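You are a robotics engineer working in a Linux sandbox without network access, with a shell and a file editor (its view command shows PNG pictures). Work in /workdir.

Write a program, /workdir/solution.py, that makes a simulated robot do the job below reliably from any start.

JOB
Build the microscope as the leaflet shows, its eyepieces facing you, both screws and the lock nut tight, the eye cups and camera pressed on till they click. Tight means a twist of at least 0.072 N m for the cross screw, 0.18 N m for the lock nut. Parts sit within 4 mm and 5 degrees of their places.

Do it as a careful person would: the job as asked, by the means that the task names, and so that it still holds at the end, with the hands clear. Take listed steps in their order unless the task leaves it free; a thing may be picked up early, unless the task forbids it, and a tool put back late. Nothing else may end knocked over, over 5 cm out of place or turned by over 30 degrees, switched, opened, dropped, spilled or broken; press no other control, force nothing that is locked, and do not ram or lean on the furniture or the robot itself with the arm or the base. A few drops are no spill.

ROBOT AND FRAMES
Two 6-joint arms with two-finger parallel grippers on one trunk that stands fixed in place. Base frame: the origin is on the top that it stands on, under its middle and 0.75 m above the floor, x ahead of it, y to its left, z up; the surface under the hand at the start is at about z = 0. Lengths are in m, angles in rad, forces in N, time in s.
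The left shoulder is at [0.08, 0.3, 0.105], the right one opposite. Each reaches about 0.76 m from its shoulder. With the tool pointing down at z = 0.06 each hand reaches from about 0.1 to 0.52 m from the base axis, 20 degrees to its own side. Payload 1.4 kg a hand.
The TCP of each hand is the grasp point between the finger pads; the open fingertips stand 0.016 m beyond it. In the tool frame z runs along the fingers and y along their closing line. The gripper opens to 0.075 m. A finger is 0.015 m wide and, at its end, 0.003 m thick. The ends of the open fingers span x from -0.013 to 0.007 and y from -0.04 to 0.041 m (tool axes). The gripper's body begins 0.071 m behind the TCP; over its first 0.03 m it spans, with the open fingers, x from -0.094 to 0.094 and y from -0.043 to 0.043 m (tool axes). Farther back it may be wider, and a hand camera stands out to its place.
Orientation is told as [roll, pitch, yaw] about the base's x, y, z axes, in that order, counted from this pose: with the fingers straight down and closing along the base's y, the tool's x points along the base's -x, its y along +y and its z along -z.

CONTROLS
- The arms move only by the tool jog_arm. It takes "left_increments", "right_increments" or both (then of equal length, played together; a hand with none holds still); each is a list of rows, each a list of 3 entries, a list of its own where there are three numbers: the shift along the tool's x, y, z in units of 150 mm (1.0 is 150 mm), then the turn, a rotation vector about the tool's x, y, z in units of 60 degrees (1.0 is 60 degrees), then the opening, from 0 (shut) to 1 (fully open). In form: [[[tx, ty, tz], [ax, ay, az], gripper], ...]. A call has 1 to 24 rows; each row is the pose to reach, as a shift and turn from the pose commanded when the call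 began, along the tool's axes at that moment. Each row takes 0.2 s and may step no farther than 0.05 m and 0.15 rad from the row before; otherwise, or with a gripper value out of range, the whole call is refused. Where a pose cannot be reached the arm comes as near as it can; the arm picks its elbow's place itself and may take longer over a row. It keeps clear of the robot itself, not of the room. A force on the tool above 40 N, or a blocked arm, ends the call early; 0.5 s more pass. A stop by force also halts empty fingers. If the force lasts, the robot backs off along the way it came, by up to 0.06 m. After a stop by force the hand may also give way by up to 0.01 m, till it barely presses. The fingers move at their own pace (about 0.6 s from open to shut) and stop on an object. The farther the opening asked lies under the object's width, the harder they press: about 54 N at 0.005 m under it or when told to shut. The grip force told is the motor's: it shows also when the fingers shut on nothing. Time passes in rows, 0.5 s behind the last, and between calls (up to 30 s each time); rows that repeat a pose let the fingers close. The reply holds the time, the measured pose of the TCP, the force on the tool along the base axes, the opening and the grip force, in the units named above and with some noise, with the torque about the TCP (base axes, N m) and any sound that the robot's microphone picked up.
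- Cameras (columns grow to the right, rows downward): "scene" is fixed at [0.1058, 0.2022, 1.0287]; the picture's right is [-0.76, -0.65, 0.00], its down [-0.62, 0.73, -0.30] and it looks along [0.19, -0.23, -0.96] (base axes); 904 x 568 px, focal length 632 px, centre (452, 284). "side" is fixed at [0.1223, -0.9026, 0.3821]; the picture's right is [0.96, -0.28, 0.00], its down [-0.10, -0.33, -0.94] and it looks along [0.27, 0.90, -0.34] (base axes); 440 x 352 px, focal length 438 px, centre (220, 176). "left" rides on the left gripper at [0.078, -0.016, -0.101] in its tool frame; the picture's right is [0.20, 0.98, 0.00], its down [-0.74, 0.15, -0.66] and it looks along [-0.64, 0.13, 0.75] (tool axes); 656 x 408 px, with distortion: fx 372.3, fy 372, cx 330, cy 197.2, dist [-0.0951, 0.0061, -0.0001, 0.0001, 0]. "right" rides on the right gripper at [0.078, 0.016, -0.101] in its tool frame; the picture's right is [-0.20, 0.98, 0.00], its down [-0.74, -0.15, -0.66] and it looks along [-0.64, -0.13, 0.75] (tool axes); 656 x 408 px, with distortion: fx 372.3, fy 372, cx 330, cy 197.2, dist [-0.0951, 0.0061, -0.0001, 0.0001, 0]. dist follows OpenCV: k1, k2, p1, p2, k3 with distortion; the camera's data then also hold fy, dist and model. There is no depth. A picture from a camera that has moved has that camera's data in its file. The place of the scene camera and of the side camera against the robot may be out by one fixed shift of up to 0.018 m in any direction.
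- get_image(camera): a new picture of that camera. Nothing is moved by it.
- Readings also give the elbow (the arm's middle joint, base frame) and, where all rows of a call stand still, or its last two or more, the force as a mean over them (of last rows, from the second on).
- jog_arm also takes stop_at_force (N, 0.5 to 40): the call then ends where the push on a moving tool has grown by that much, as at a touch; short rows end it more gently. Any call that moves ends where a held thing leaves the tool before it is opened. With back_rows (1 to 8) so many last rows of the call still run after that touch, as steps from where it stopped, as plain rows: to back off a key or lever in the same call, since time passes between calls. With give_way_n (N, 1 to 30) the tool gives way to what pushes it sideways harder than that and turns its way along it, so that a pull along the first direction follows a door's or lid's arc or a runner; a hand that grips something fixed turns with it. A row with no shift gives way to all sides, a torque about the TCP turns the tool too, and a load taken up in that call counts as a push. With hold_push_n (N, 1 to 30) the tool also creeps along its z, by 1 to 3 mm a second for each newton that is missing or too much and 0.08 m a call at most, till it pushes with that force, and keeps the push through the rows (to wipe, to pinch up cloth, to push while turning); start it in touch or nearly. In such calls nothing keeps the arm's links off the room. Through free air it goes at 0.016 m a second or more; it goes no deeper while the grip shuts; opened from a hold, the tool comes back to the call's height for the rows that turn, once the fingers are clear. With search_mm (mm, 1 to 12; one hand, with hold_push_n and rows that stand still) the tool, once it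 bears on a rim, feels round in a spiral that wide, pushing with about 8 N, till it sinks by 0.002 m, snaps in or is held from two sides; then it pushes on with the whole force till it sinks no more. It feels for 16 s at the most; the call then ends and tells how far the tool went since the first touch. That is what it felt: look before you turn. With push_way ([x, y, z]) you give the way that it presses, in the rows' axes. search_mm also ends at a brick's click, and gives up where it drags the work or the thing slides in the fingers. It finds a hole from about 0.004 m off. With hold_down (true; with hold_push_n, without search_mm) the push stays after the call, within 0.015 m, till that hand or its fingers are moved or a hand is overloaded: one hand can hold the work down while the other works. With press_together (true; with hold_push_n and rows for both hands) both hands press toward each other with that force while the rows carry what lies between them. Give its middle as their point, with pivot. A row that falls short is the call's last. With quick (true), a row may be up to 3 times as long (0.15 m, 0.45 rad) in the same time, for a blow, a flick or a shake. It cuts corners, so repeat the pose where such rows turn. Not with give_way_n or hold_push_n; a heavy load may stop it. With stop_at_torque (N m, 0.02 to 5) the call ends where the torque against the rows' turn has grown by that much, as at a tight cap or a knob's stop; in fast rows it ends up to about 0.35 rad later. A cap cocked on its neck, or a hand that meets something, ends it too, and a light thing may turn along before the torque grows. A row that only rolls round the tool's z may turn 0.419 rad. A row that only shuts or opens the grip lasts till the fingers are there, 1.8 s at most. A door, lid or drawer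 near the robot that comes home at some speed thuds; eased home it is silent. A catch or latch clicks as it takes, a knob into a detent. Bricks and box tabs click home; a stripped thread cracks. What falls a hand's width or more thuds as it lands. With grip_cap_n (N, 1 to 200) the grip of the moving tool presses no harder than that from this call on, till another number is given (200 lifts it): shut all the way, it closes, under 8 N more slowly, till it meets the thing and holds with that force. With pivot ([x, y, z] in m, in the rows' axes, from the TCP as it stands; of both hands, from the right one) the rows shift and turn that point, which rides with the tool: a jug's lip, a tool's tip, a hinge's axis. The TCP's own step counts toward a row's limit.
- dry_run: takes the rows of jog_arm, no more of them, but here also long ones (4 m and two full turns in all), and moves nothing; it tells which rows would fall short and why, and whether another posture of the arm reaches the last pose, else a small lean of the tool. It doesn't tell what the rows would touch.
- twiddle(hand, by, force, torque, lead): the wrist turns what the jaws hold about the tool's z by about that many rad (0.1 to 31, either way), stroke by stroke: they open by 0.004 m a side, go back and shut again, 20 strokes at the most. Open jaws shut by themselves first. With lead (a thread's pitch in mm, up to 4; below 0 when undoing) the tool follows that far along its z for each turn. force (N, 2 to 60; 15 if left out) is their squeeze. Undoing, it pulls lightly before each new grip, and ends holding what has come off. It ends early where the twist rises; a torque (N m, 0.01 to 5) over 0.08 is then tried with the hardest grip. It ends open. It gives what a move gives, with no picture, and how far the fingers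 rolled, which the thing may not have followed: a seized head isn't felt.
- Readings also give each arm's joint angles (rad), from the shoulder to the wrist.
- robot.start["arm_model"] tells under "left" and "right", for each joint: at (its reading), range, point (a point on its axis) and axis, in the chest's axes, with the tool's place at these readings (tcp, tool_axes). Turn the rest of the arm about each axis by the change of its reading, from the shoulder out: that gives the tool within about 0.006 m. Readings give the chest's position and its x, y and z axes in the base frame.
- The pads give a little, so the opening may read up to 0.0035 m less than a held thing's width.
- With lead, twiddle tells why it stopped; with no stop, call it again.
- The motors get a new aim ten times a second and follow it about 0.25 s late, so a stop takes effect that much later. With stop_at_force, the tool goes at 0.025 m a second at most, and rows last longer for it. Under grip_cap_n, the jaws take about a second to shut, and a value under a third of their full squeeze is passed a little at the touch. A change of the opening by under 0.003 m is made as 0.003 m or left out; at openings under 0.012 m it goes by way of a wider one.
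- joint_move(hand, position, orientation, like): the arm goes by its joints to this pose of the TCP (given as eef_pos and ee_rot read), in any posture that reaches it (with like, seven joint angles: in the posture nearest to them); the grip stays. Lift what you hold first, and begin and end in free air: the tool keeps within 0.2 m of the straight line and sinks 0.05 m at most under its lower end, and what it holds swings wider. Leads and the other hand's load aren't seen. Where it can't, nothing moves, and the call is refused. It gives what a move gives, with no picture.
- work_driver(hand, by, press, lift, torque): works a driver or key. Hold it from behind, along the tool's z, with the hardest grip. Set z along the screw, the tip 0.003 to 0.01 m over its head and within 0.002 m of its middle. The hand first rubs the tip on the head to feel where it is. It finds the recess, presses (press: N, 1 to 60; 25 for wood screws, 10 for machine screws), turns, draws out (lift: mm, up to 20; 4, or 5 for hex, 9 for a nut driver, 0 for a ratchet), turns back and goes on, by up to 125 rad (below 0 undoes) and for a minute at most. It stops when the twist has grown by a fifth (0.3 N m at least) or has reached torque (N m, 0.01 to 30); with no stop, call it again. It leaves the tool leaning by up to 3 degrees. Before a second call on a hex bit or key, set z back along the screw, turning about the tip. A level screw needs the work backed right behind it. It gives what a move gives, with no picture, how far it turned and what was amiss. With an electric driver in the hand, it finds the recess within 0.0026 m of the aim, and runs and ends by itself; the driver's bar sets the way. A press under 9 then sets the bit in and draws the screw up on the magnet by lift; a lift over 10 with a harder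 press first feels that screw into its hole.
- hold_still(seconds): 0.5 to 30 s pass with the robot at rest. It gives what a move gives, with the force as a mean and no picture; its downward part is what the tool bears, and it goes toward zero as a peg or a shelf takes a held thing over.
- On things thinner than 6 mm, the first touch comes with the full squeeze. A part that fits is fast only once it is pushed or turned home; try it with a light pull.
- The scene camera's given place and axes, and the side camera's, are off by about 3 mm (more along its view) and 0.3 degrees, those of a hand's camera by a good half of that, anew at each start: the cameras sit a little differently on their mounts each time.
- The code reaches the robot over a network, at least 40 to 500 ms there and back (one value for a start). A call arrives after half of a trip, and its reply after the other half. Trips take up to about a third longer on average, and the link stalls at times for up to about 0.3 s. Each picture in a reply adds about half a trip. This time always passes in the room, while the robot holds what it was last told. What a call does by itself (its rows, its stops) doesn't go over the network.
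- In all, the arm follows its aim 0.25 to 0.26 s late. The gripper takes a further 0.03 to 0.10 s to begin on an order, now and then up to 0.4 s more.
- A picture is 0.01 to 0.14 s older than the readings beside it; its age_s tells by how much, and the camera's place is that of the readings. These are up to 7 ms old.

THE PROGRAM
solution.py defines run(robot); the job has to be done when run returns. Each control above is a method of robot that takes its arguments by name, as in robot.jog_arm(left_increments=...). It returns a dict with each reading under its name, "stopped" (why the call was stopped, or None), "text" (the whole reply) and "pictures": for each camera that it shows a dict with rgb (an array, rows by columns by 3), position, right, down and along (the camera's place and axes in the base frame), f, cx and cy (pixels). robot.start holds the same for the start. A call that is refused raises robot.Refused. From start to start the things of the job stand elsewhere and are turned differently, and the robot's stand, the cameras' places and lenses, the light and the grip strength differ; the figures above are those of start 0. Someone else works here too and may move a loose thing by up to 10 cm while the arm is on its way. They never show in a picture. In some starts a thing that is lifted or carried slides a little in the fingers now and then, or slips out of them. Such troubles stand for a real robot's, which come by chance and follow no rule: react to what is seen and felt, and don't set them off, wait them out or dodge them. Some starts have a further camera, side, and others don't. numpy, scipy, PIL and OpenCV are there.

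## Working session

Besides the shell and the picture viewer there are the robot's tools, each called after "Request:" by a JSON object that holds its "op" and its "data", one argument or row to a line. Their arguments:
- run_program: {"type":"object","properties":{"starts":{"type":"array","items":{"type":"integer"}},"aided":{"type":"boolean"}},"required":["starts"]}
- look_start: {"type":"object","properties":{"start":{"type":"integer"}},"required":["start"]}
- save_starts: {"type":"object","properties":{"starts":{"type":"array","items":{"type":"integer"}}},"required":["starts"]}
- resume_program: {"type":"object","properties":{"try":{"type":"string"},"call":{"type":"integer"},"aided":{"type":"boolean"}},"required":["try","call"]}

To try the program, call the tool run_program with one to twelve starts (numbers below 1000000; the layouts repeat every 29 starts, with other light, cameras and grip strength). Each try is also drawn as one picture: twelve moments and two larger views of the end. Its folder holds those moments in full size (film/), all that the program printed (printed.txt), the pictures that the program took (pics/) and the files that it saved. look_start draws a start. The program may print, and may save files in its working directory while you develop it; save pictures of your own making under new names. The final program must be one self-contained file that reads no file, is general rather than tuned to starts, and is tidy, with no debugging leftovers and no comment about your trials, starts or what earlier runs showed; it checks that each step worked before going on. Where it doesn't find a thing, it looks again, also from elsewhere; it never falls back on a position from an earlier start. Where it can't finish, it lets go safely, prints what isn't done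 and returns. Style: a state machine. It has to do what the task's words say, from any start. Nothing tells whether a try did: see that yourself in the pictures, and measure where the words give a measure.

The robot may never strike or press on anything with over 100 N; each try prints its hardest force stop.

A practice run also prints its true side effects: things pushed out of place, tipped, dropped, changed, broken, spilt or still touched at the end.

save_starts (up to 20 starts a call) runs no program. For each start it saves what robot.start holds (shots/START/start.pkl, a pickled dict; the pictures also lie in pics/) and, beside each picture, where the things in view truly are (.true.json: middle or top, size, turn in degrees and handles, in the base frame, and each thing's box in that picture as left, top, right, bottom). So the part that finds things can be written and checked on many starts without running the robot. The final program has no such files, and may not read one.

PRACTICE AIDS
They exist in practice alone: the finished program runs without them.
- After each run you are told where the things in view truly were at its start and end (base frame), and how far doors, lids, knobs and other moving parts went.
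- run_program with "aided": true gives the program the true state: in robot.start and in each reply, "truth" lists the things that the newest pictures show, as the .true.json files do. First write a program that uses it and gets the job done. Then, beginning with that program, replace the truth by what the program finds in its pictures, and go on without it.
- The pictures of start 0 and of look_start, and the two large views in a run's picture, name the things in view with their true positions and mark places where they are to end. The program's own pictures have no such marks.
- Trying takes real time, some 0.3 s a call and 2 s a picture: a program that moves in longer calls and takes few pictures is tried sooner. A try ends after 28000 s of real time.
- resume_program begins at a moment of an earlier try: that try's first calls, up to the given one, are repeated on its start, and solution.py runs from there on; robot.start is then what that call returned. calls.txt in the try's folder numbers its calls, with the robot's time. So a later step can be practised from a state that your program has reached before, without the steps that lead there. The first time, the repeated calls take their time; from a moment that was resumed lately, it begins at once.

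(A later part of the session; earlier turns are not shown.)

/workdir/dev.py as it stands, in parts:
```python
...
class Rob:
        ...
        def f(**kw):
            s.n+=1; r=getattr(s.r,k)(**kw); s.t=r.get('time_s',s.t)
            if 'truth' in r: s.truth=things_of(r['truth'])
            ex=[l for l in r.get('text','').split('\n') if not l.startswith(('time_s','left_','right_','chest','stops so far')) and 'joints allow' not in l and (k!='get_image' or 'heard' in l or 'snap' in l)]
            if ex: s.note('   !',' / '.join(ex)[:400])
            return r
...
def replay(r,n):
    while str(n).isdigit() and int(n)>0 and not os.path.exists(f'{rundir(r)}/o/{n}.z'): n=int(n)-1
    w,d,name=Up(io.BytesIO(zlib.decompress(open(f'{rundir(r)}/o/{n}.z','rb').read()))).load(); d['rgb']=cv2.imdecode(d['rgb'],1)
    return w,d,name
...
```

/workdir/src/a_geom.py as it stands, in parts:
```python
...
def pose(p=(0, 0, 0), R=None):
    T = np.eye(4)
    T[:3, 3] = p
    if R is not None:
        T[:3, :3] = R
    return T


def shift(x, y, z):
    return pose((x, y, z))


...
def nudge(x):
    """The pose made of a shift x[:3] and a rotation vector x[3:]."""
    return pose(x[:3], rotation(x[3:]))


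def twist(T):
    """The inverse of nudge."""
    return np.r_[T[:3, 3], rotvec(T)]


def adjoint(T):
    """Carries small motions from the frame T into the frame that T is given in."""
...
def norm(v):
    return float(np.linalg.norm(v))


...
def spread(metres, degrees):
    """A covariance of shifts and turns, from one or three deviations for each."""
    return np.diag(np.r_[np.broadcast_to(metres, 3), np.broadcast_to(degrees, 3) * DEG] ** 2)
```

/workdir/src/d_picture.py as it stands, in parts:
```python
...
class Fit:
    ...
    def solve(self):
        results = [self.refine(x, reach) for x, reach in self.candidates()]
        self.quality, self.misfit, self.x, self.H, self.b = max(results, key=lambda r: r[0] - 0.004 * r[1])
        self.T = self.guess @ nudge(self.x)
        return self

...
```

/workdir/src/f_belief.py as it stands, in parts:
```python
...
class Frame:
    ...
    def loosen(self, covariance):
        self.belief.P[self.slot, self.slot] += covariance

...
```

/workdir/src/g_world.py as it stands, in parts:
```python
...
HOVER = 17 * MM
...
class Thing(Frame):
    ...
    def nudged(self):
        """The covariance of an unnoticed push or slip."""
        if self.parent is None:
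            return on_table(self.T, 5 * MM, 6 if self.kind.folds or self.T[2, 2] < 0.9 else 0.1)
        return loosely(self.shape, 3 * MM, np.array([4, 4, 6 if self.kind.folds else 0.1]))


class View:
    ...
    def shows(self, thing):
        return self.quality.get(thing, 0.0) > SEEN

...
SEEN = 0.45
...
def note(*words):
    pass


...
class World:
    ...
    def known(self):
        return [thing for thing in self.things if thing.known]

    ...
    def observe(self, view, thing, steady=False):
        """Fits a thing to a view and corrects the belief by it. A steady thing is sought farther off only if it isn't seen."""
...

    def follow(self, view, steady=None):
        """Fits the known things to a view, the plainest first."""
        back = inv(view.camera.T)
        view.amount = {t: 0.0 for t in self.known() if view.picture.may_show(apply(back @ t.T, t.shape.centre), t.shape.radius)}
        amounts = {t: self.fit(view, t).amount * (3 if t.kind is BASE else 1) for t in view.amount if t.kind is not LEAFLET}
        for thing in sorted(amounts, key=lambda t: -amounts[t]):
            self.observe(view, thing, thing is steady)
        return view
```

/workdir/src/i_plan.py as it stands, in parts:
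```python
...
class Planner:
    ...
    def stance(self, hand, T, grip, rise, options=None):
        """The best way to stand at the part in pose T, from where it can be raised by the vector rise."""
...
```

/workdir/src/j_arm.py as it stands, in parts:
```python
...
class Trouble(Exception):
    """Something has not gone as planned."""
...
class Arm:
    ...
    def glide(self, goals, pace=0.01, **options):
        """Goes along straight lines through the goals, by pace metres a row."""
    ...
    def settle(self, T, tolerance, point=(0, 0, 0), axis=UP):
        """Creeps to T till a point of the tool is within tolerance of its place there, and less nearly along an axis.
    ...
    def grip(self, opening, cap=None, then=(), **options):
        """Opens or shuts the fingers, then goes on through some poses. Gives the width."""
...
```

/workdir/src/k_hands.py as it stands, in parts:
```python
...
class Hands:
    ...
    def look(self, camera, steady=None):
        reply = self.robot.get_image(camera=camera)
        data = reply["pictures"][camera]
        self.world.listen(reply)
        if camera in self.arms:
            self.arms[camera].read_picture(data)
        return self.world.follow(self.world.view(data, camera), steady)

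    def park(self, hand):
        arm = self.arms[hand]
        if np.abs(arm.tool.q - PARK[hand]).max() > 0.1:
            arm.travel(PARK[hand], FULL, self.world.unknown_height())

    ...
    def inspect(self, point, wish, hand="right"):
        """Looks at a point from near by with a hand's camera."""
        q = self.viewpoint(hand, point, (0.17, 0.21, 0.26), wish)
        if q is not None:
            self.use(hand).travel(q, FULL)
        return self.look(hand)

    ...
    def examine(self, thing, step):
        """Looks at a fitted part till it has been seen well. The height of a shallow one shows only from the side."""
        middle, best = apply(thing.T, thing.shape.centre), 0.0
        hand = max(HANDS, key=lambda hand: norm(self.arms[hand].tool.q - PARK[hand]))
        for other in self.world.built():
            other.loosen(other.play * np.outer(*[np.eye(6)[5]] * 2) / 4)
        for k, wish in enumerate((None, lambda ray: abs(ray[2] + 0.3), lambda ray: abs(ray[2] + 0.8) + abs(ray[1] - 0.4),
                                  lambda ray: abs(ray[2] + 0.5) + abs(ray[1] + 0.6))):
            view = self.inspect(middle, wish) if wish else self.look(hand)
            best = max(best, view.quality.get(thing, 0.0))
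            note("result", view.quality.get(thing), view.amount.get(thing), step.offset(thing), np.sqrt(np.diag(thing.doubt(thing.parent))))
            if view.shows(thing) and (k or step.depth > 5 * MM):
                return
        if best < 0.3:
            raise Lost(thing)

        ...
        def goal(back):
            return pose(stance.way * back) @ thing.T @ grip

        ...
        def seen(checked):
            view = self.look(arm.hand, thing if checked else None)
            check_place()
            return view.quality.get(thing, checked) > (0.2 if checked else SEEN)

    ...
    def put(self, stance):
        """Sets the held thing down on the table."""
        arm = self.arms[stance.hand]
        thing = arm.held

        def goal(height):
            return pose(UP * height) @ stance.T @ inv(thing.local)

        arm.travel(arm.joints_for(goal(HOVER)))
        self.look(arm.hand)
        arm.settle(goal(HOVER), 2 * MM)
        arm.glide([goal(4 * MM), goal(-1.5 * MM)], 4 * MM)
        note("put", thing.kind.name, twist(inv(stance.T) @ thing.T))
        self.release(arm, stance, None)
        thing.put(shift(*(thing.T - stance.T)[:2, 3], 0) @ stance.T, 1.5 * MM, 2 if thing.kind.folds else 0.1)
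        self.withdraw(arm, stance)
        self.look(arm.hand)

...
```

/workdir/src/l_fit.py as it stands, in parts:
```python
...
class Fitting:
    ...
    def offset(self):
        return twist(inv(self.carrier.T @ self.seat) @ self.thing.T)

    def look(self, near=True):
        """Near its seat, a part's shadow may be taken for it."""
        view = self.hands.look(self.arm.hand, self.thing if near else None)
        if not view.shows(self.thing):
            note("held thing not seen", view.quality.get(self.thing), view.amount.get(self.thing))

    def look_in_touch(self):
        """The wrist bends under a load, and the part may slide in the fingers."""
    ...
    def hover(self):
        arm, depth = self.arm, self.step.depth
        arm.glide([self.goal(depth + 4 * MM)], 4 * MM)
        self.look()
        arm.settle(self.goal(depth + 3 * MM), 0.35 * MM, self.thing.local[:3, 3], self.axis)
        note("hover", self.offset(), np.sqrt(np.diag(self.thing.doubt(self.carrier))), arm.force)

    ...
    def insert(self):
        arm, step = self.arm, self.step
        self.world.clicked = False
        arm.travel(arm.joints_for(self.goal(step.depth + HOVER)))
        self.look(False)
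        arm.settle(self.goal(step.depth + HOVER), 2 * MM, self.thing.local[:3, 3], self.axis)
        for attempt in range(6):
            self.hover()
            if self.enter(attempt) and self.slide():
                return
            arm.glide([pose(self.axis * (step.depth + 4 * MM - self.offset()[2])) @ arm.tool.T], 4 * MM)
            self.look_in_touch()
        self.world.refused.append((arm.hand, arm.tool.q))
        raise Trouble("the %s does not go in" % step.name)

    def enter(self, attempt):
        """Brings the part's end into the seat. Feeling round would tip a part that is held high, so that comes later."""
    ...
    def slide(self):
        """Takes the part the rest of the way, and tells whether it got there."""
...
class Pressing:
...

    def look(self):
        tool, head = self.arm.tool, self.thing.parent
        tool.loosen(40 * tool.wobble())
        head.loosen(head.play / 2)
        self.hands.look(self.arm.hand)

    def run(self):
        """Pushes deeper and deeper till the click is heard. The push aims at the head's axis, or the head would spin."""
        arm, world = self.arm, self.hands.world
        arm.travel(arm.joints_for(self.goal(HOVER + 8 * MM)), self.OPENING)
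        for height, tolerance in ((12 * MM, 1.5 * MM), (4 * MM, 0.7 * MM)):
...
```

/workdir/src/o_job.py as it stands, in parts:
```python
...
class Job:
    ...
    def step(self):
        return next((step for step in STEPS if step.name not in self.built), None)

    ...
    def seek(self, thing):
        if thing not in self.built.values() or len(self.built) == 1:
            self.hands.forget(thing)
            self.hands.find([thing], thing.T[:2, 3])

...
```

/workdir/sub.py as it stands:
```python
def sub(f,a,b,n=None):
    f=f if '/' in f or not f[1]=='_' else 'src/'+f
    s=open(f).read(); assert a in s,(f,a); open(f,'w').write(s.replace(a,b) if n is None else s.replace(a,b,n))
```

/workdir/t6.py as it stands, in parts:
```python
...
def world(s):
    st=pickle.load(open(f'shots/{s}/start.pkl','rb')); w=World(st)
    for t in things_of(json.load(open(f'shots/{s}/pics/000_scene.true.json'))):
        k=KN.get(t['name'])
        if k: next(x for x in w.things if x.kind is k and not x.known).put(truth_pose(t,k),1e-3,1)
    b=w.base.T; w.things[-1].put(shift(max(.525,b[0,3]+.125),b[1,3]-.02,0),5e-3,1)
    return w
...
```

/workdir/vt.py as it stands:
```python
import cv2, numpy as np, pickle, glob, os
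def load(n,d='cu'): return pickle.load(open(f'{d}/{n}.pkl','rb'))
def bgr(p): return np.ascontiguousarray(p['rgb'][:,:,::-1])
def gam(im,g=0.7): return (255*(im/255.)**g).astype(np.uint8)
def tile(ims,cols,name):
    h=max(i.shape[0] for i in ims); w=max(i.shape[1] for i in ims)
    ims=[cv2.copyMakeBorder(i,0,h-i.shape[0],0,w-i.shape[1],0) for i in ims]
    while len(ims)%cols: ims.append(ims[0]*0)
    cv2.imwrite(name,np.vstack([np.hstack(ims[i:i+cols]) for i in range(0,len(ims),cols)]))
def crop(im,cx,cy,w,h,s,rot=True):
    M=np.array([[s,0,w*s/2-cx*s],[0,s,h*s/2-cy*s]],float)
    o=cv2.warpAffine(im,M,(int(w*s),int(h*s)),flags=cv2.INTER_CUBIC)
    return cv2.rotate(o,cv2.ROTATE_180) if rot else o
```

View /workdir/v/a.png

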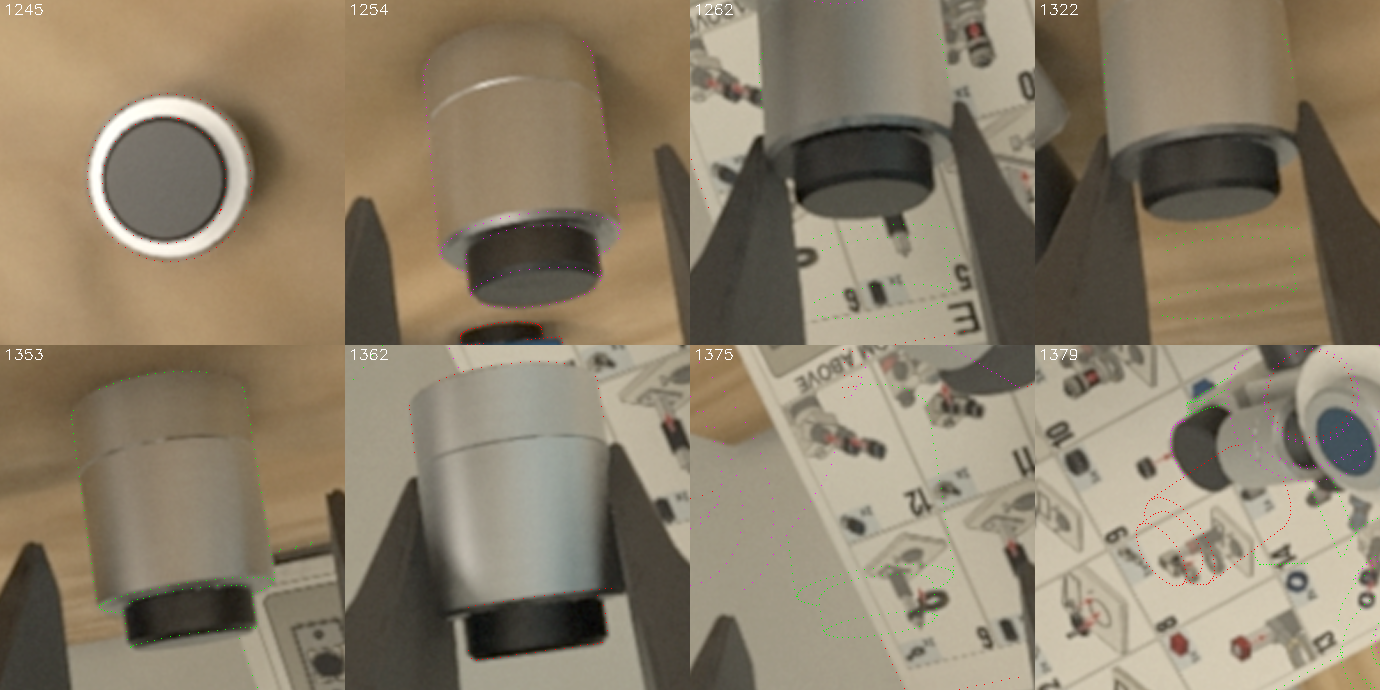

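```bash
cd /workdir; cat src/d_picture.py; cat t33.py t34.py
```

```text
from c_parts import *
# ---------------------------------------------------------------------------------------------
# Pictures, and how a shape's edges are matched to them.


def camera_pose(data):
    u, _, v = np.linalg.svd(np.array([data["right"], data["down"], data["along"]], float).T)
    return pose(data["position"], u @ v)


class Picture:
    def __init__(self, data):
        self.rgb = np.asarray(data["rgb"])
        self.f = np.array([data["f"], data.get("fy", data["f"])], float)
        self.c = np.array([data["cx"], data["cy"]], float) - 0.5
        self.k = np.zeros(2) if data.get("dist") is None else np.array(data["dist"][:2], float)
        self.image = cv2.GaussianBlur(self.rgb.astype(np.float32), (0, 0), 0.7)
        self.planes = np.dstack([self.image, 130 * np.log((self.image[..., 2] + 10) / (self.image[..., 0] + 10))])
        self.free = np.zeros(self.rgb.shape[:2], np.uint8)
        self.free[2:-2, 2:-2] = 1
        self.slopes = {}

    def project(self, P):
        x = P[..., :2] / np.maximum(P[..., 2:], 1e-3)
        r = np.minimum((x * x).sum(-1, keepdims=True), 2.5)
        return x * (1 + self.k[0] * r + self.k[1] * r * r) * self.f + self.c

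    def rays(self, uv):
        x = bent = (np.asarray(uv, float) - self.c) / self.f
        for _ in range(5 if self.k.any() else 0):
            r = (x * x).sum(-1, keepdims=True)
            x = bent / (1 + self.k[0] * r + self.k[1] * r * r)
        return np.concatenate([x, np.ones_like(x[..., :1])], -1)

    def sample(self, image, uv, how=cv2.INTER_LINEAR):
        uv = np.asarray(uv, np.float32)
        if uv.ndim == 2:
            pieces = [self.sample(image, uv[None, k:k + 30000], how)[0] for k in range(0, len(uv), 30000)]
            return np.concatenate(pieces) if pieces else image[0, :0]
        return cv2.remap(image, uv[..., 0], uv[..., 1], how)

    def shows(self, uv):
        return self.sample(self.free, uv, cv2.INTER_NEAREST) > 0

    def cover(self, points, margin, mask):
        """Clears the hull of these points (camera frame) in a mask."""
        points = points[points[:, 2] > 0.01]
        if len(points) > 2:
            hull = cv2.convexHull(np.round(self.project(points)).clip(-9999, 9999).astype(np.int32))
            cv2.fillConvexPoly(mask, hull, 0)
            cv2.polylines(mask, [hull], True, 0, 2 * margin)

    def cover_balls(self, balls):
        balls = balls[(balls[:, 2] > 0.03) & (np.hypot(balls[:, 0], balls[:, 1]) < 1.5 * balls[:, 2])]
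        for uv, (_, _, z, radius) in zip(self.project(balls[:, :3]), balls):
            cv2.circle(self.free, (int(uv[0]), int(uv[1])), int((radius + 7 * MM) * self.f[0] / z + 1), 0, -1)

    def may_show(self, centre, radius):
        reach = (self.c + 40) / self.f * 1.12 * centre[2] + 1.5 * radius
        return centre[2] > 0 and bool((np.abs(centre[:2]) < reach).all())

    def gradients(self, scale):
        if scale not in self.slopes:
            image = cv2.GaussianBlur(self.planes, (0, 0), 0.6 * scale)
            gain = self.free[..., None] * (1 + scale / 3) / 8 / (image[..., :3].mean(-1, keepdims=True) + 40)
            self.slopes[scale] = [cv2.Sobel(image, -1, *d) * gain.astype(np.float32) for d in ((1, 0), (0, 1))]
        return self.slopes[scale]


class Edges:
    """The samples of one body's edges that a picture should show."""

    def __init__(self, picture, bodies, k):
        shape, T = bodies[k]
        P, tangent, owner, weight = shape.outline(inv(T)[:3, 3])
        seen = apply(T, P)
        uv = picture.project(seen)
        along = (picture.project(seen + 1e-4 * tangent @ T[:3, :3].T) - uv) / 1e-4
        weight = weight * np.minimum(np.linalg.norm(along, axis=1) * shape.step / 3, 1.0)
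        j = np.flatnonzero((weight > 0) & (seen[:, 2] > 0.02) & picture.shows(uv))
        normal = unit(along[j])[:, ::-1] * [1, -1]
        depth, what = cast(bodies, picture.rays(np.vstack([uv[j] - normal, uv[j] + normal])))
        depth, what, z = np.minimum(depth, 9).reshape(2, -1), what.reshape(2, -1, 4), seen[j, 2]
        slack = 3 * MM + 5 * z / picture.f[0]
        own = (what[..., 0] == k) & (what[..., 1] == owner[j]) & (np.abs(depth - z) < slack)
        alike = (what[0][:, [0, 2, 3]] == what[1][:, [0, 2, 3]]).all(1) & (np.abs(depth[0] - depth[1]) < slack)
        keep = own.any(0) & (depth.min(0) > z - slack) & ~alike
        self.index = j[keep]
        self.P, self.uv, self.normal = P[self.index], uv[self.index], normal[keep]
        colour = what[:, keep, 3]
        look = ALBEDO[colour] * np.where(what[:, keep, 2:3] > 0, WALL_SHADE, 1.0)
        self.signed = (np.linalg.norm(look[1] - look[0], axis=1) > 45) & (colour != STEEL).all(0)
        self.step = unit(look[1] - look[0])
        self.tint = ((colour[0] == WOOD) & (colour[1] == STEEL)) * 1.0 - ((colour[1] == WOOD) & (colour[0] == STEEL))
        self.coarse = np.clip(shape.blur * picture.f[0] / z[keep], 1.0, 3.0)
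        self.plain = np.where(colour[0] != colour[1], 1.0, np.where(self.signed, 0.5, 0.25))
        self.weight = weight[self.index] * np.where(self.signed | (colour[0] != colour[1]), 1.0, 0.4)

    def follow(self, picture, T):
        self.uv = picture.project(apply(T, self.P))

    def strength(self, slope, rows=slice(None)):
        """How well the slopes (samples, places, planes) across the samples suit the edges expected.

        Steel on wood is told by its tint, which shadows leave alone."""
        size, tint = np.sqrt((slope[..., :3] ** 2).sum(-1)), self.tint[rows, None]
        agree = (slope[..., :3] * self.step[rows, None]).sum(-1) / (size + 1e-6)
        size = size * np.where(self.signed[rows, None], np.clip(0.6 + 0.8 * agree, 0.15, 1.0), 1.0)
        return np.maximum(size, 1.5 * tint * slope[..., 3])

    def match(self, picture, reach):
        """Offsets in pixels, along the normals, to the likeliest edges, and the trust in each."""
        half = int(4 * reach.max() + 4)
        u = np.arange(-half, half + 1) * 0.5
        line = self.uv[:, None] + u[None, :, None] * self.normal[:, None]
        aside = self.normal[:, None, ::-1] * [1, -1]
        profile = sum(picture.sample(picture.planes, line + k * aside) for k in (-1, 0, 1)) / 3
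        slope = self.strength(profile[:, 2:] - profile[:, :-2])
        peak = (slope[:, 1:-1] >= slope[:, :-2]) & (slope[:, 1:-1] > slope[:, 2:]) & picture.shows(line[:, 2:-2])
        contrast = slope[:, 1:-1] / (profile[:, 2:-2, :3].mean(-1) + 40)
        k = np.argmax(peak * contrast / (contrast + 0.12) * np.exp(-0.5 * (u[2:-2] / reach[:, None]) ** 2), 1)
        i = np.arange(len(k))
        a, b, c = slope[i, k], slope[i, k + 1], slope[i, k + 2]
        offset = u[k + 2] + 0.5 * np.clip((a - c) / (2 * (a - 2 * b + c) - 1e-9), -1, 1)
        return offset, peak[i, k] * contrast[i, k] ** 2 / (contrast[i, k] ** 2 + 0.06 ** 2)

    def scores(self, picture, shifts, scale, most=160):
        """How well the samples lie on edges under each of these shifts in the picture."""
        total = np.cumsum(self.weight)
        rows = np.unique(np.searchsorted(total, (np.arange(most) + 0.5) / most * total[-1]))
        at, n = self.uv[rows, None] + shifts, self.normal[rows, None]
        gx, gy = (picture.sample(g, at) for g in picture.gradients(scale))
        across = self.strength(gx * n[..., :1] + gy * n[..., 1:], rows)
        across = np.maximum(across - np.linalg.norm((gx * n[..., 1:] - gy * n[..., :1])[..., :3], axis=-1), 0)
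        return (across / (across + 0.08)).mean(0)

    def jacobian(self, picture, T):
        """How the samples move along their normals as the body shifts and turns in its own axes."""
        seen = apply(T, self.P)
        g = np.stack([((picture.project(seen + d) - self.uv) * self.normal).sum(1) for d in np.eye(3) * 1e-5], 1)
        g = g @ T[:3, :3] / 1e-5
        return np.hstack([g, np.cross(self.P, g)])


class Fit:
    """A body's pose in a camera, fitted to a picture's edges under a prior covariance."""

    def __init__(self, picture, bodies, prior):
        self.picture, self.bodies, self.prior = picture, bodies, prior
        self.shape, self.guess = bodies[0]
        self.quality, self.misfit, self.x = 0.0, 0.0, np.zeros(6)
        self.edges = Edges(picture, bodies, 0)
        self.amount = self.edges.weight.sum()

    def solve(self):
        results = [self.refine(x, reach) for x, reach in self.candidates()]
        self.quality, self.misfit, self.x, self.H, self.b = max(results, key=lambda r: r[0] - 0.004 * r[1])
        self.T = self.guess @ nudge(self.x)
        return self

    def candidates(self):
        """Searches the prior for starting points: by shifts in the picture and by its widest other mode."""
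        edges, picture, prior = self.edges, self.picture, self.prior
        J = edges.jacobian(picture, self.guess)
        bend = (J.T * edges.weight) @ J / self.amount
        if np.trace(bend @ prior) < 1.0:
            return [(self.x, 2.0)]
        middle = edges.P.mean(0)
        moved = np.array([apply(self.guess @ nudge(d), middle) for d in np.eye(7, 6) * 1e-5])
        A = (picture.project(moved[:6]) - picture.project(moved[6])).T / 1e-5
        S = A @ prior @ A.T + 0.25 * np.eye(2)
        K = prior @ A.T @ np.linalg.inv(S)
        root = np.linalg.cholesky(prior - K @ A @ prior + 1e-12 * np.eye(6))
        size, modes = np.linalg.eigh(root.T @ bend @ root)
        width = np.minimum(3.5 * np.sqrt(np.diag(S)), 70)
        scale = 1 if width.max() < 14 else 2 if width.max() < 36 else 3
        shifts = np.stack(np.meshgrid(*(np.arange(-(w // scale), w // scale + 1) * scale for w in width)), -1)
        shifts = shifts.reshape(-1, 2)
        cost = (shifts @ np.linalg.inv(S) * shifts).sum(1)
        shifts, cost = shifts[cost < 14], cost[cost < 14]
        count = min(int(3 * math.sqrt(size[-1]) / (1.2 * scale)), 5)
        found = []
        for amount in np.arange(-count, count + 1) * 3 / (count + 0.5):
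            x = root @ modes[:, -1] * amount
            edges.follow(picture, self.guess @ nudge(x))
            score = edges.scores(picture, shifts, scale) - 0.003 * (cost + amount ** 2)
            found.append((score.max(), x + K @ shifts[score.argmax()]))
        found.sort(key=lambda f: -f[0])
        return [(x, 1.5 + scale + min(math.sqrt(size[-2]), 3)) for _, x in found[:2]]

    def refine(self, x, reach):
        picture, firmness = self.picture, np.linalg.inv(self.prior + 1e-12 * np.eye(6))
        for i, r in enumerate(np.geomspace(reach, 1.1, 3 if reach <= 2 else 5)):
            T = self.guess @ nudge(x)
            edges = self.edges if reach <= 2 else Edges(picture, [(self.shape, T)] + self.bodies[1:], 0) if i % 3 == 0 else edges
            if edges.weight.sum() < 0.3 * self.amount:
                return 0.0, 0.0, x, np.zeros((6, 6)), np.zeros(6)
            edges.follow(picture, T)
            r = r * edges.coarse
            offset, trust = edges.match(picture, r)
            J, step = edges.jacobian(picture, T), np.zeros(6)
            for _ in range(3):
                weight = trust * edges.weight * 2.5 / r ** 2 / (1 + (2 * (offset - J @ step) / r) ** 2) ** 2
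                H, b = (J.T * weight) @ J, (J.T * weight) @ (offset + J @ x)
                step = np.linalg.solve(H + firmness, b) - x
            x = x + step
        hits, counts = trust * (np.abs(offset - J @ step) < r), edges.weight * edges.plain
        return hits @ counts / counts.sum(), x @ firmness @ x, x, H, b

    def information(self):
        """The fit as a measurement, no finer than the models and the lens are."""
        centre = self.shape.centre
        error = 0.1 * MM + 0.12 * norm(apply(self.T, centre)) / self.picture.f[0]
        A = adjoint(pose(centre))
        damping = np.linalg.inv(np.eye(6) + self.H @ A @ spread(error, error / self.shape.radius / DEG) @ A.T)
        return damping @ self.H, damping @ self.b
# mean quality per kind over saved looks: t33.py out RUN:step ...
from dev import *
import glob,collections
res={}
for a in sys.argv[2:]:
    r,k=a.split(':')
    ns=sorted(int(os.path.basename(f)[:-2]) for f in glob.glob(rundir(r)+'/o/[0-9]*.z'))[::int(k)]
    for n in ns:
        w,d,name=replay(r,n); v=w.view(d,name); w.follow(v)
        for t,q in v.quality.items():
            if v.amount[t]>12: res[r,n,w.things.index(t)]=(t.kind.name,q)
pickle.dump(res,open(sys.argv[1],'wb'))
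by=collections.defaultdict(list)
for k,q in res.values(): by[k].append(q)
print(' | '.join('%s %d %.2f %.0f%%'%(k.split()[-1][:5]+k[0],len(q),np.mean(q),100*np.mean(np.array(q)<SEEN)) for k,q in sorted(by.items())))
# t34.py kind RUN:n ... : free fit of one thing, edges coloured by hit
from dev import *
from vt import tile
ims=[]; S=float(os.environ.get('S',2))
for a in sys.argv[2:]:
    r,n=a.split(':'); w,d,name=replay(r,n); v=w.view(d,name); w.follow(v)
    t=min((t for t in v.amount if sys.argv[1] in t.kind.name),key=lambda t:norm(t.T[:3,3]-v.camera.T[:3,3]))
    f=w.fit(v,t,loosely(t.shape,1.5*MM,1.5)).solve(); print(n,'%.2f'%v.quality.get(t,0),'free %.2f'%f.quality,fmt(f.x),fmt(np.sqrt(np.diag(t.doubt(v.camera)))))
    E=Edges(v.picture,[(t.shape,f.T)]+f.bodies[1:],0); off,tr=E.match(v.picture,1.1*E.coarse)
    lo=np.maximum(E.uv.min(0)-12,0).astype(int); hi=(E.uv.max(0)+12).astype(int); s=min(S*2,680/(hi-lo).max())
    im=v.picture.rgb[lo[1]:hi[1],lo[0]:hi[0],::-1]; im=cv2.resize((255*(im/255)**.7).astype(np.uint8),None,fx=s,fy=s,interpolation=cv2.INTER_CUBIC)
    for p,o,k,c in zip(E.uv,off,tr,E.coarse): cv2.circle(im,tuple(((p-lo+.5)*s).astype(int).tolist()),1,(0,255,0) if abs(o)<1.1*c and k>.4 else (0,0,255),-1)
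    ims.append(cv2.copyMakeBorder(im,0,max(0,400-im.shape[0]),0,max(0,680-im.shape[1]),0)[:680,:680])
H=max(i.shape[0] for i in ims); tile([cv2.copyMakeBorder(i,0,H-i.shape[0],0,0,0) for i in ims],2,'v/a.png')
```

```bash
cd /workdir; python3 - <<'EOF'
from sub import sub
sub('g_world.py','''    def follow(self, view''','''    def seek(self, view, thing, poses, doubt):
        """Tries a thing that is seen badly at other poses against its parent."""
        local, found = thing.local, [(max(0.55, view.quality.get(thing, 0.0) + 0.15), None)]
        for thing.local in poses:
            fit = self.fit(view, thing, doubt)
            if fit.amount > 15:
                found.append((fit.solve().quality, thing.local @ nudge(fit.x)))
        quality, T = max(found, key=lambda f: f[0])
        thing.local = local if T is None else T
        note("  sought", thing.kind.name, view.quality.get(thing), max([f[0] for f in found[1:]], default=0), twist(inv(local) @ thing.local))
        if T is not None:
            thing.loosen(doubt)
            self.observe(view, thing)

    def follow(self, view''')
sub('k_hands.py','''    def park(self, hand):''','''    def look_at_load(self, arm, steady=False):
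        """Tells how well the held thing is seen. It may have slid or swung between the pads."""
        thing = arm.held
        view = self.look(arm.hand, thing if steady else None)
        if view.quality.get(thing, 0.0) < (SEEN if steady else 0.55):
            down, A = -arm.tool.T[2, :3] * (1, 0, 1), adjoint(inv(thing.local))
            poses = [pose(down * drop) @ ry(angle * DEG) @ thing.local for drop in (0, 0.011) for angle in (0, -12, 12, -24, 24)]
            self.world.seek(view, thing, poses, A @ spread(np.array([4, 0.5, 4]) * MM, np.array([1, 4, 1])) @ A.T)
        return view.quality.get(thing, 0.0)

    def park(self, hand):''')
sub('k_hands.py','''        self.look(arm.hand)
        arm.settle(goal(HOVER), 2 * MM)
''','''        note("load", thing.kind.name, self.look_at_load(arm), twist(thing.local @ stance.grip.T))
        arm.settle(goal(HOVER), 2 * MM)
''')
sub('k_hands.py','''            view = self.inspect(middle, wish) if wish else self.look(hand)
''','''            view = self.inspect(middle, wish) if wish else self.look(hand)
            if k and not view.shows(thing):
                poses = [step.seat @ shift(0, 0, z) @ rz(angle * DEG) for z in np.arange(0, step.depth + 5 * MM, 8 * MM)
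                         for angle in ((0, -12, 12, -24, 24) if step.spins else (0,))]
                self.world.seek(view, thing, poses, thing.nudged())
''')
sub('l_fit.py','''    def look(self, near=True):
        """Near its seat, a part's shadow may be taken for it."""
        view = self.hands.look(self.arm.hand, self.thing if near else None)
        if not view.shows(self.thing):
            note("held thing not seen", view.quality.get(self.thing), view.amount.get(self.thing))
''','''    def look(self):
        """Near its seat, a part's shadow may be taken for it."""
        quality = self.hands.look_at_load(self.arm, True)
        if quality < SEEN:
            note("held thing not seen", quality)

    def slipped(self):
        slip = twist(self.thing.local @ self.stance.grip.T)
        return norm(slip[:3]) > 7 * MM or abs(slip[4]) > 12 * DEG
''')
sub('l_fit.py','''        self.look(False)
        arm.settle(self.goal(step.depth + HOVER), 2 * MM, self.thing.local[:3, 3], self.axis)
        for attempt in range(6):
            self.hover()
            if self.enter(attempt) and self.slide():
                return
            arm.glide([pose(self.axis * (step.depth + 4 * MM - self.offset()[2])) @ arm.tool.T], 4 * MM)
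            self.look_in_touch()
        self.world.refused.append((arm.hand, arm.tool.q))
        raise Trouble("the %s does not go in" % step.name)
''','''        quality = self.hands.look_at_load(arm)
        note("load", self.thing.kind.name, quality, twist(self.thing.local @ self.stance.grip.T))
        if quality > 0.3 and not self.slipped():
            arm.settle(self.goal(step.depth + HOVER), 2 * MM, self.thing.local[:3, 3], self.axis)
            free = arm.force
            for attempt in range(6):
                self.hover()
                if (arm.force - free) @ self.axis > 11:
                    break
                if self.enter(attempt) and self.slide():
                    return
                self.back_off(4 * MM)
                if self.slipped():
                    break
            self.back_off(HOVER)
        if self.slipped():
            raise Trouble("the %s has slid in the fingers" % step.name)
        self.world.refused.append((arm.hand, arm.tool.q))
        raise Trouble("the %s does not go in" % step.name)

    def back_off(self, height):
        self.arm.glide([pose(self.axis * max(self.step.depth + height - self.offset()[2], height / 2)) @ self.arm.tool.T], 4 * MM)
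        self.look_in_touch()
''')
EOF
python3 - <<'EOF'
from dev import *
import time
for n in (1262,1322,1269):
    w,d,name=replay('52',n); v=w.view(d,name); w.follow(v)
    H=Hands.__new__(Hands); H.world=w; H.look=lambda *a: v
    class A: pass
    a=A(); a.hand='right'; a.tool=w.tools['right']; a.held=next(t for t in w.known() if t.parent is a.tool)
    t=time.time(); print(H.look_at_load(a),time.time()-t)
EOF
```

```text
  sought camera tube 0.1995 0.8057 [-1.0 0.9 -16.3|1.5 0.7 0.0]
0.7959351613036194 0.2713034152984619
  sought camera tube 0.3115 0.8154 [-2.8 0.6 -15.4|0.9 1.6 0.0]
0.8156792646216916 0.25719428062438965
  sought camera tube 0.1969 0.7737 [-1.6 0.4 -16.3|0.5 1.5 0.0]
0.7838396338185893 0.22060894966125488
```

```bash
cd /workdir; wc -l src/*.py; cat rs.sh lg.sh dev.py fixes.py solution.py
```

```text
   128 src/a_geom.py
   187 src/b_shape.py
   172 src/c_parts.py
   216 src/d_picture.py
   125 src/e_kin.py
   179 src/f_belief.py
   209 src/g_world.py
   234 src/h_find.py
   124 src/h_space.py
   256 src/i_plan.py
   156 src/j_arm.py
   249 src/k_hands.py
   180 src/l_fit.py
   116 src/m_turn.py
    88 src/n_base.py
   215 src/o_job.py
  2834 total
#!/bin/sh
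# rs.sh TRY CALL UPTO [fixname]: write a solution.py that resumes the job (TRY - = fresh)
if [ "$1" = - ]; then R=None; else R="('$1',$2)"; fi
printf "import sys; sys.path.insert(0,'/workdir')\nfrom fixes import *\ndef run(robot): go(robot,$R,$3,${4:-None})\n" > /workdir/solution.py
#!/bin/sh
# lg.sh RUN [width] [start] [from call] [to call]: the log without look lines, strokes thinned
grep -v -e '  look' -e '   patch' -e '   review' -e 'next=take' -e 'next=set_down' -e 'next=fit' -e next=check -e next=accept -e next=recover -e '   leaflet' -e nudged -e '   T ' -e ' probe' -e 'held up' /workdir/runs/$(printf %03d $1)_start${3:-*}/log.txt | awk -v f=${4:-0} -v t=${5:-99999} '(($1+0>=f && $1+0<=t) || $1+0==0) && (!/  stroke/ || n++%15==0)' | sed 's/; the commanded pose is now the measured one//; s/== checkpoint/==/' | cut -c1-${2:-200}
# dev harness: call counting, checkpoints, overlays, truth
import sys,os,pickle,json,time,io
sys.path[:0]=['/workdir','/workdir/src']
import importlib
MODS=sorted(f[:-3] for f in os.listdir('/workdir/src') if f.endswith('.py'))
top=importlib.import_module(MODS[-1]); globals().update({k:v for k,v in vars(top).items() if not k.startswith('__')})
import dv
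from t6 import KN,truth_pose,things_of,LEAF,desc
def fmt(x):
    if isinstance(x,np.ndarray):
        if x.shape==(6,): return '[%s|%s]'%(' '.join('%.1f'%(v*1e3) for v in x[:3]),' '.join('%.1f'%(v/DEG) for v in x[3:]))
        return '['+' '.join('%.3g'%v for v in x.ravel())+']'
    return '%.4g'%x if isinstance(x,float) else str(x)
class Rob:
    def __init__(s,robot): s.r,s.n,s.start,s.Refused,s.t,s.truth=robot,0,robot.start,robot.Refused,0,None; s.log=open('log.txt','w')
    def __getattr__(s,k):
        def f(**kw):
            s.n+=1; r=getattr(s.r,k)(**kw); s.t=r.get('time_s',s.t)
            if 'truth' in r: s.truth=things_of(r['truth'])
            ex=[l for l in r.get('text','').split('\n') if not l.startswith(('time_s','left_','right_','chest','stops so far')) and 'joints allow' not in l and (k!='get_image' or 'heard' in l or 'snap' in l)]
            if ex: s.note('   !',' / '.join(ex)[:400])
            return r
        return f
    def note(s,*a): print(s.n,*map(fmt,a),file=s.log,flush=True)
R=[None]
def _note(*a): R[0].note(*a) if R[0] else print(*map(fmt,a))
for m in MODS:
    if hasattr(sys.modules[m],'note'): sys.modules[m].note=_note
note=_note
NAMED={}
for k,v in list(globals().items()):
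    if isinstance(v,Kind):
        NAMED[k]=v; NAMED[k+'.s']=v.shape
        for i,g in enumerate(v.grips): NAMED[f'{k}.g{i}']=g
for i,st in enumerate(STEPS): NAMED[f'st{i}']=st
IDS={id(v):k for k,v in NAMED.items()}
class Pk(pickle.Pickler):
    def persistent_id(s,o): return 'robot' if isinstance(o,Rob) else 'blanks' if type(o) is dict and isinstance(o.get('right'),Picture) else IDS.get(id(o))
class Up(pickle.Unpickler):
    def persistent_load(s,k): return R[0] if k=='robot' else World.blanks if k=='blanks' else NAMED[k]
World.blanks={h:Picture(pickle.load(open('/workdir/shots/1/start.pkl','rb'))['pictures'][h]) for h in HANDS}
def save(obj,tag):
    os.makedirs('ck',exist_ok=True); Pk(open(f'ck/{R[0].n}.pkl','wb')).dump(obj); note('== checkpoint',tag,'t=%.0f'%R[0].t)
def restore(path):
    if R[0] is not None: R[0].n=int(os.path.basename(path)[:-4])
    return Up(open(path,'rb')).load()
import zlib
_view,_follow=World.view,World.follow
def view(w,data,name):
    if R[0] is not None:
        f=io.BytesIO(); d=dict(data); d['rgb']=cv2.imencode('.png',np.asarray(d['rgb']))[1]; Pk(f).dump((w,d,name)); os.makedirs('o',exist_ok=True)
        open(f'o/{R[0].n or name}.z','wb').write(zlib.compress(f.getvalue(),1))
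    return _view(w,data,name)
def brief(v): return ' '.join(f'{t.kind.name.split()[-1][:5]}:{v.amount[t]:.0f}/{q:.2f}' for t,q in v.quality.items())
def follow(w,v,*a,**k):
    _follow(w,v,*a,**k)
    if R[0] is not None: note('  look',brief(v))
    return v
World.view,World.follow=view,follow
def rundir(r):
    import glob; r=str(r); return glob.glob(f'/workdir/runs/{int(r.split("_")[0]):03d}_start{r.split("_")[1] if "_" in r else "*"}')[0]
def replay(r,n):
    while str(n).isdigit() and int(n)>0 and not os.path.exists(f'{rundir(r)}/o/{n}.z'): n=int(n)-1
    w,d,name=Up(io.BytesIO(zlib.decompress(open(f'{rundir(r)}/o/{n}.z','rb').read()))).load(); d['rgb']=cv2.imdecode(d['rgb'],1)
    return w,d,name
def start(robot):
    R[0]=Rob(robot); return R[0]
def from_truth(w,truth):
    for t in truth:
        k=KN.get(t['name'])
        if k is None: continue
        T=truth_pose(t,k)
        if any(x.kind is k and norm(apply(x.T,k.shape.centre)-apply(T,k.shape.centre))<0.012 for x in w.known()): continue
        x=next((x for x in w.things if x.kind is k and not x.known),None)
        if x: x.put(T,1.5*MM,1.5 if k.folds or k is SCREW else .1)
import o_job,traceback
o_job.desc=desc
UPTO=[99]
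def _ck(job):
    job.trouble=job.__dict__.get('trouble')
    save(job,'%s next=%s'%(job.step and job.step.name,job.state and job.state.__name__))
    if len(job.built)-1>=UPTO[0]: job.state=None
o_job.checkpoint=_ck
def go(robot,resume=None,upto=99,fix=None):
    rob=start(robot); UPTO[0]=upto
    try:
        job=restore(f'/workdir/runs/{resume[0]}/ck/{resume[1]}.pkl') if resume else Job(rob)
        if fix: job=fix(job,rob) or job
        job.run()
    except Exception: note(traceback.format_exc())
Lost.__reduce__=lambda s:(Lost,(s.thing,))
Arm.holding=0.0
World.clicked=False
Thing.rise=UP*HOVER
Thing.play=np.zeros((6,6))
Tool.slack=0.0
World.refused=[]
World.rng=np.random.default_rng(0)
if os.getcwd()=='/workdir' and os.path.exists('v/a.png'): os.remove('v/a.png')
from dev import *
def old(x,rob):
    H,built,st=x; J=Job.__new__(Job); J.hands,J.world,J.built,J.troubles,J.errands=H,H.world,built,0,0
    built['column'].reset(H.world.base,STEPS[3].seat.copy(),loosely(COLUMN.shape,.1*MM,.05))
    J.errand=Errand.__new__(Errand); J.errand.thing=st; J.state=J.turn
    st.reset(H.world.base,STEPS[4].seat@mm(0,0,5),loosely(SCREW.shape,.2*MM,.05))
    return J
def again(J,rob):
    J.state,J.troubles,J.errands,J.robot=J.plan,0,0,rob; J.__dict__.setdefault('tries',collections.Counter()); J.__dict__.setdefault('undone',[])
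def head1(J,rob):
    again(J,rob); w=J.world
    h=next(t for t in w.things if t.kind is HEAD); h.local=h.local@mm(0,-6.5,0)
    J.built['zoom barrel'].local=STEPS[11].seat.copy()
def truthlog(rob):
    l0=Hands.look
    def look(H,*a,**k):
        v=l0(H,*a,**k); s=[f"{t['name']} {t['centre']} {t['yaw']} {t['tilt']}" for t in rob.truth or [] if any(x in t['name'] for x in('cup','camera','head')) and t['centre'][2]>0.2]
        if s: note('   T',s)
        return v
    Hands.look=look
def head2(J,rob):
    head1(J,rob); truthlog(rob)
import sys; sys.path.insert(0,'/workdir')
from fixes import *
def run(robot): go(robot,('044_start1',1023),99,head2)
```

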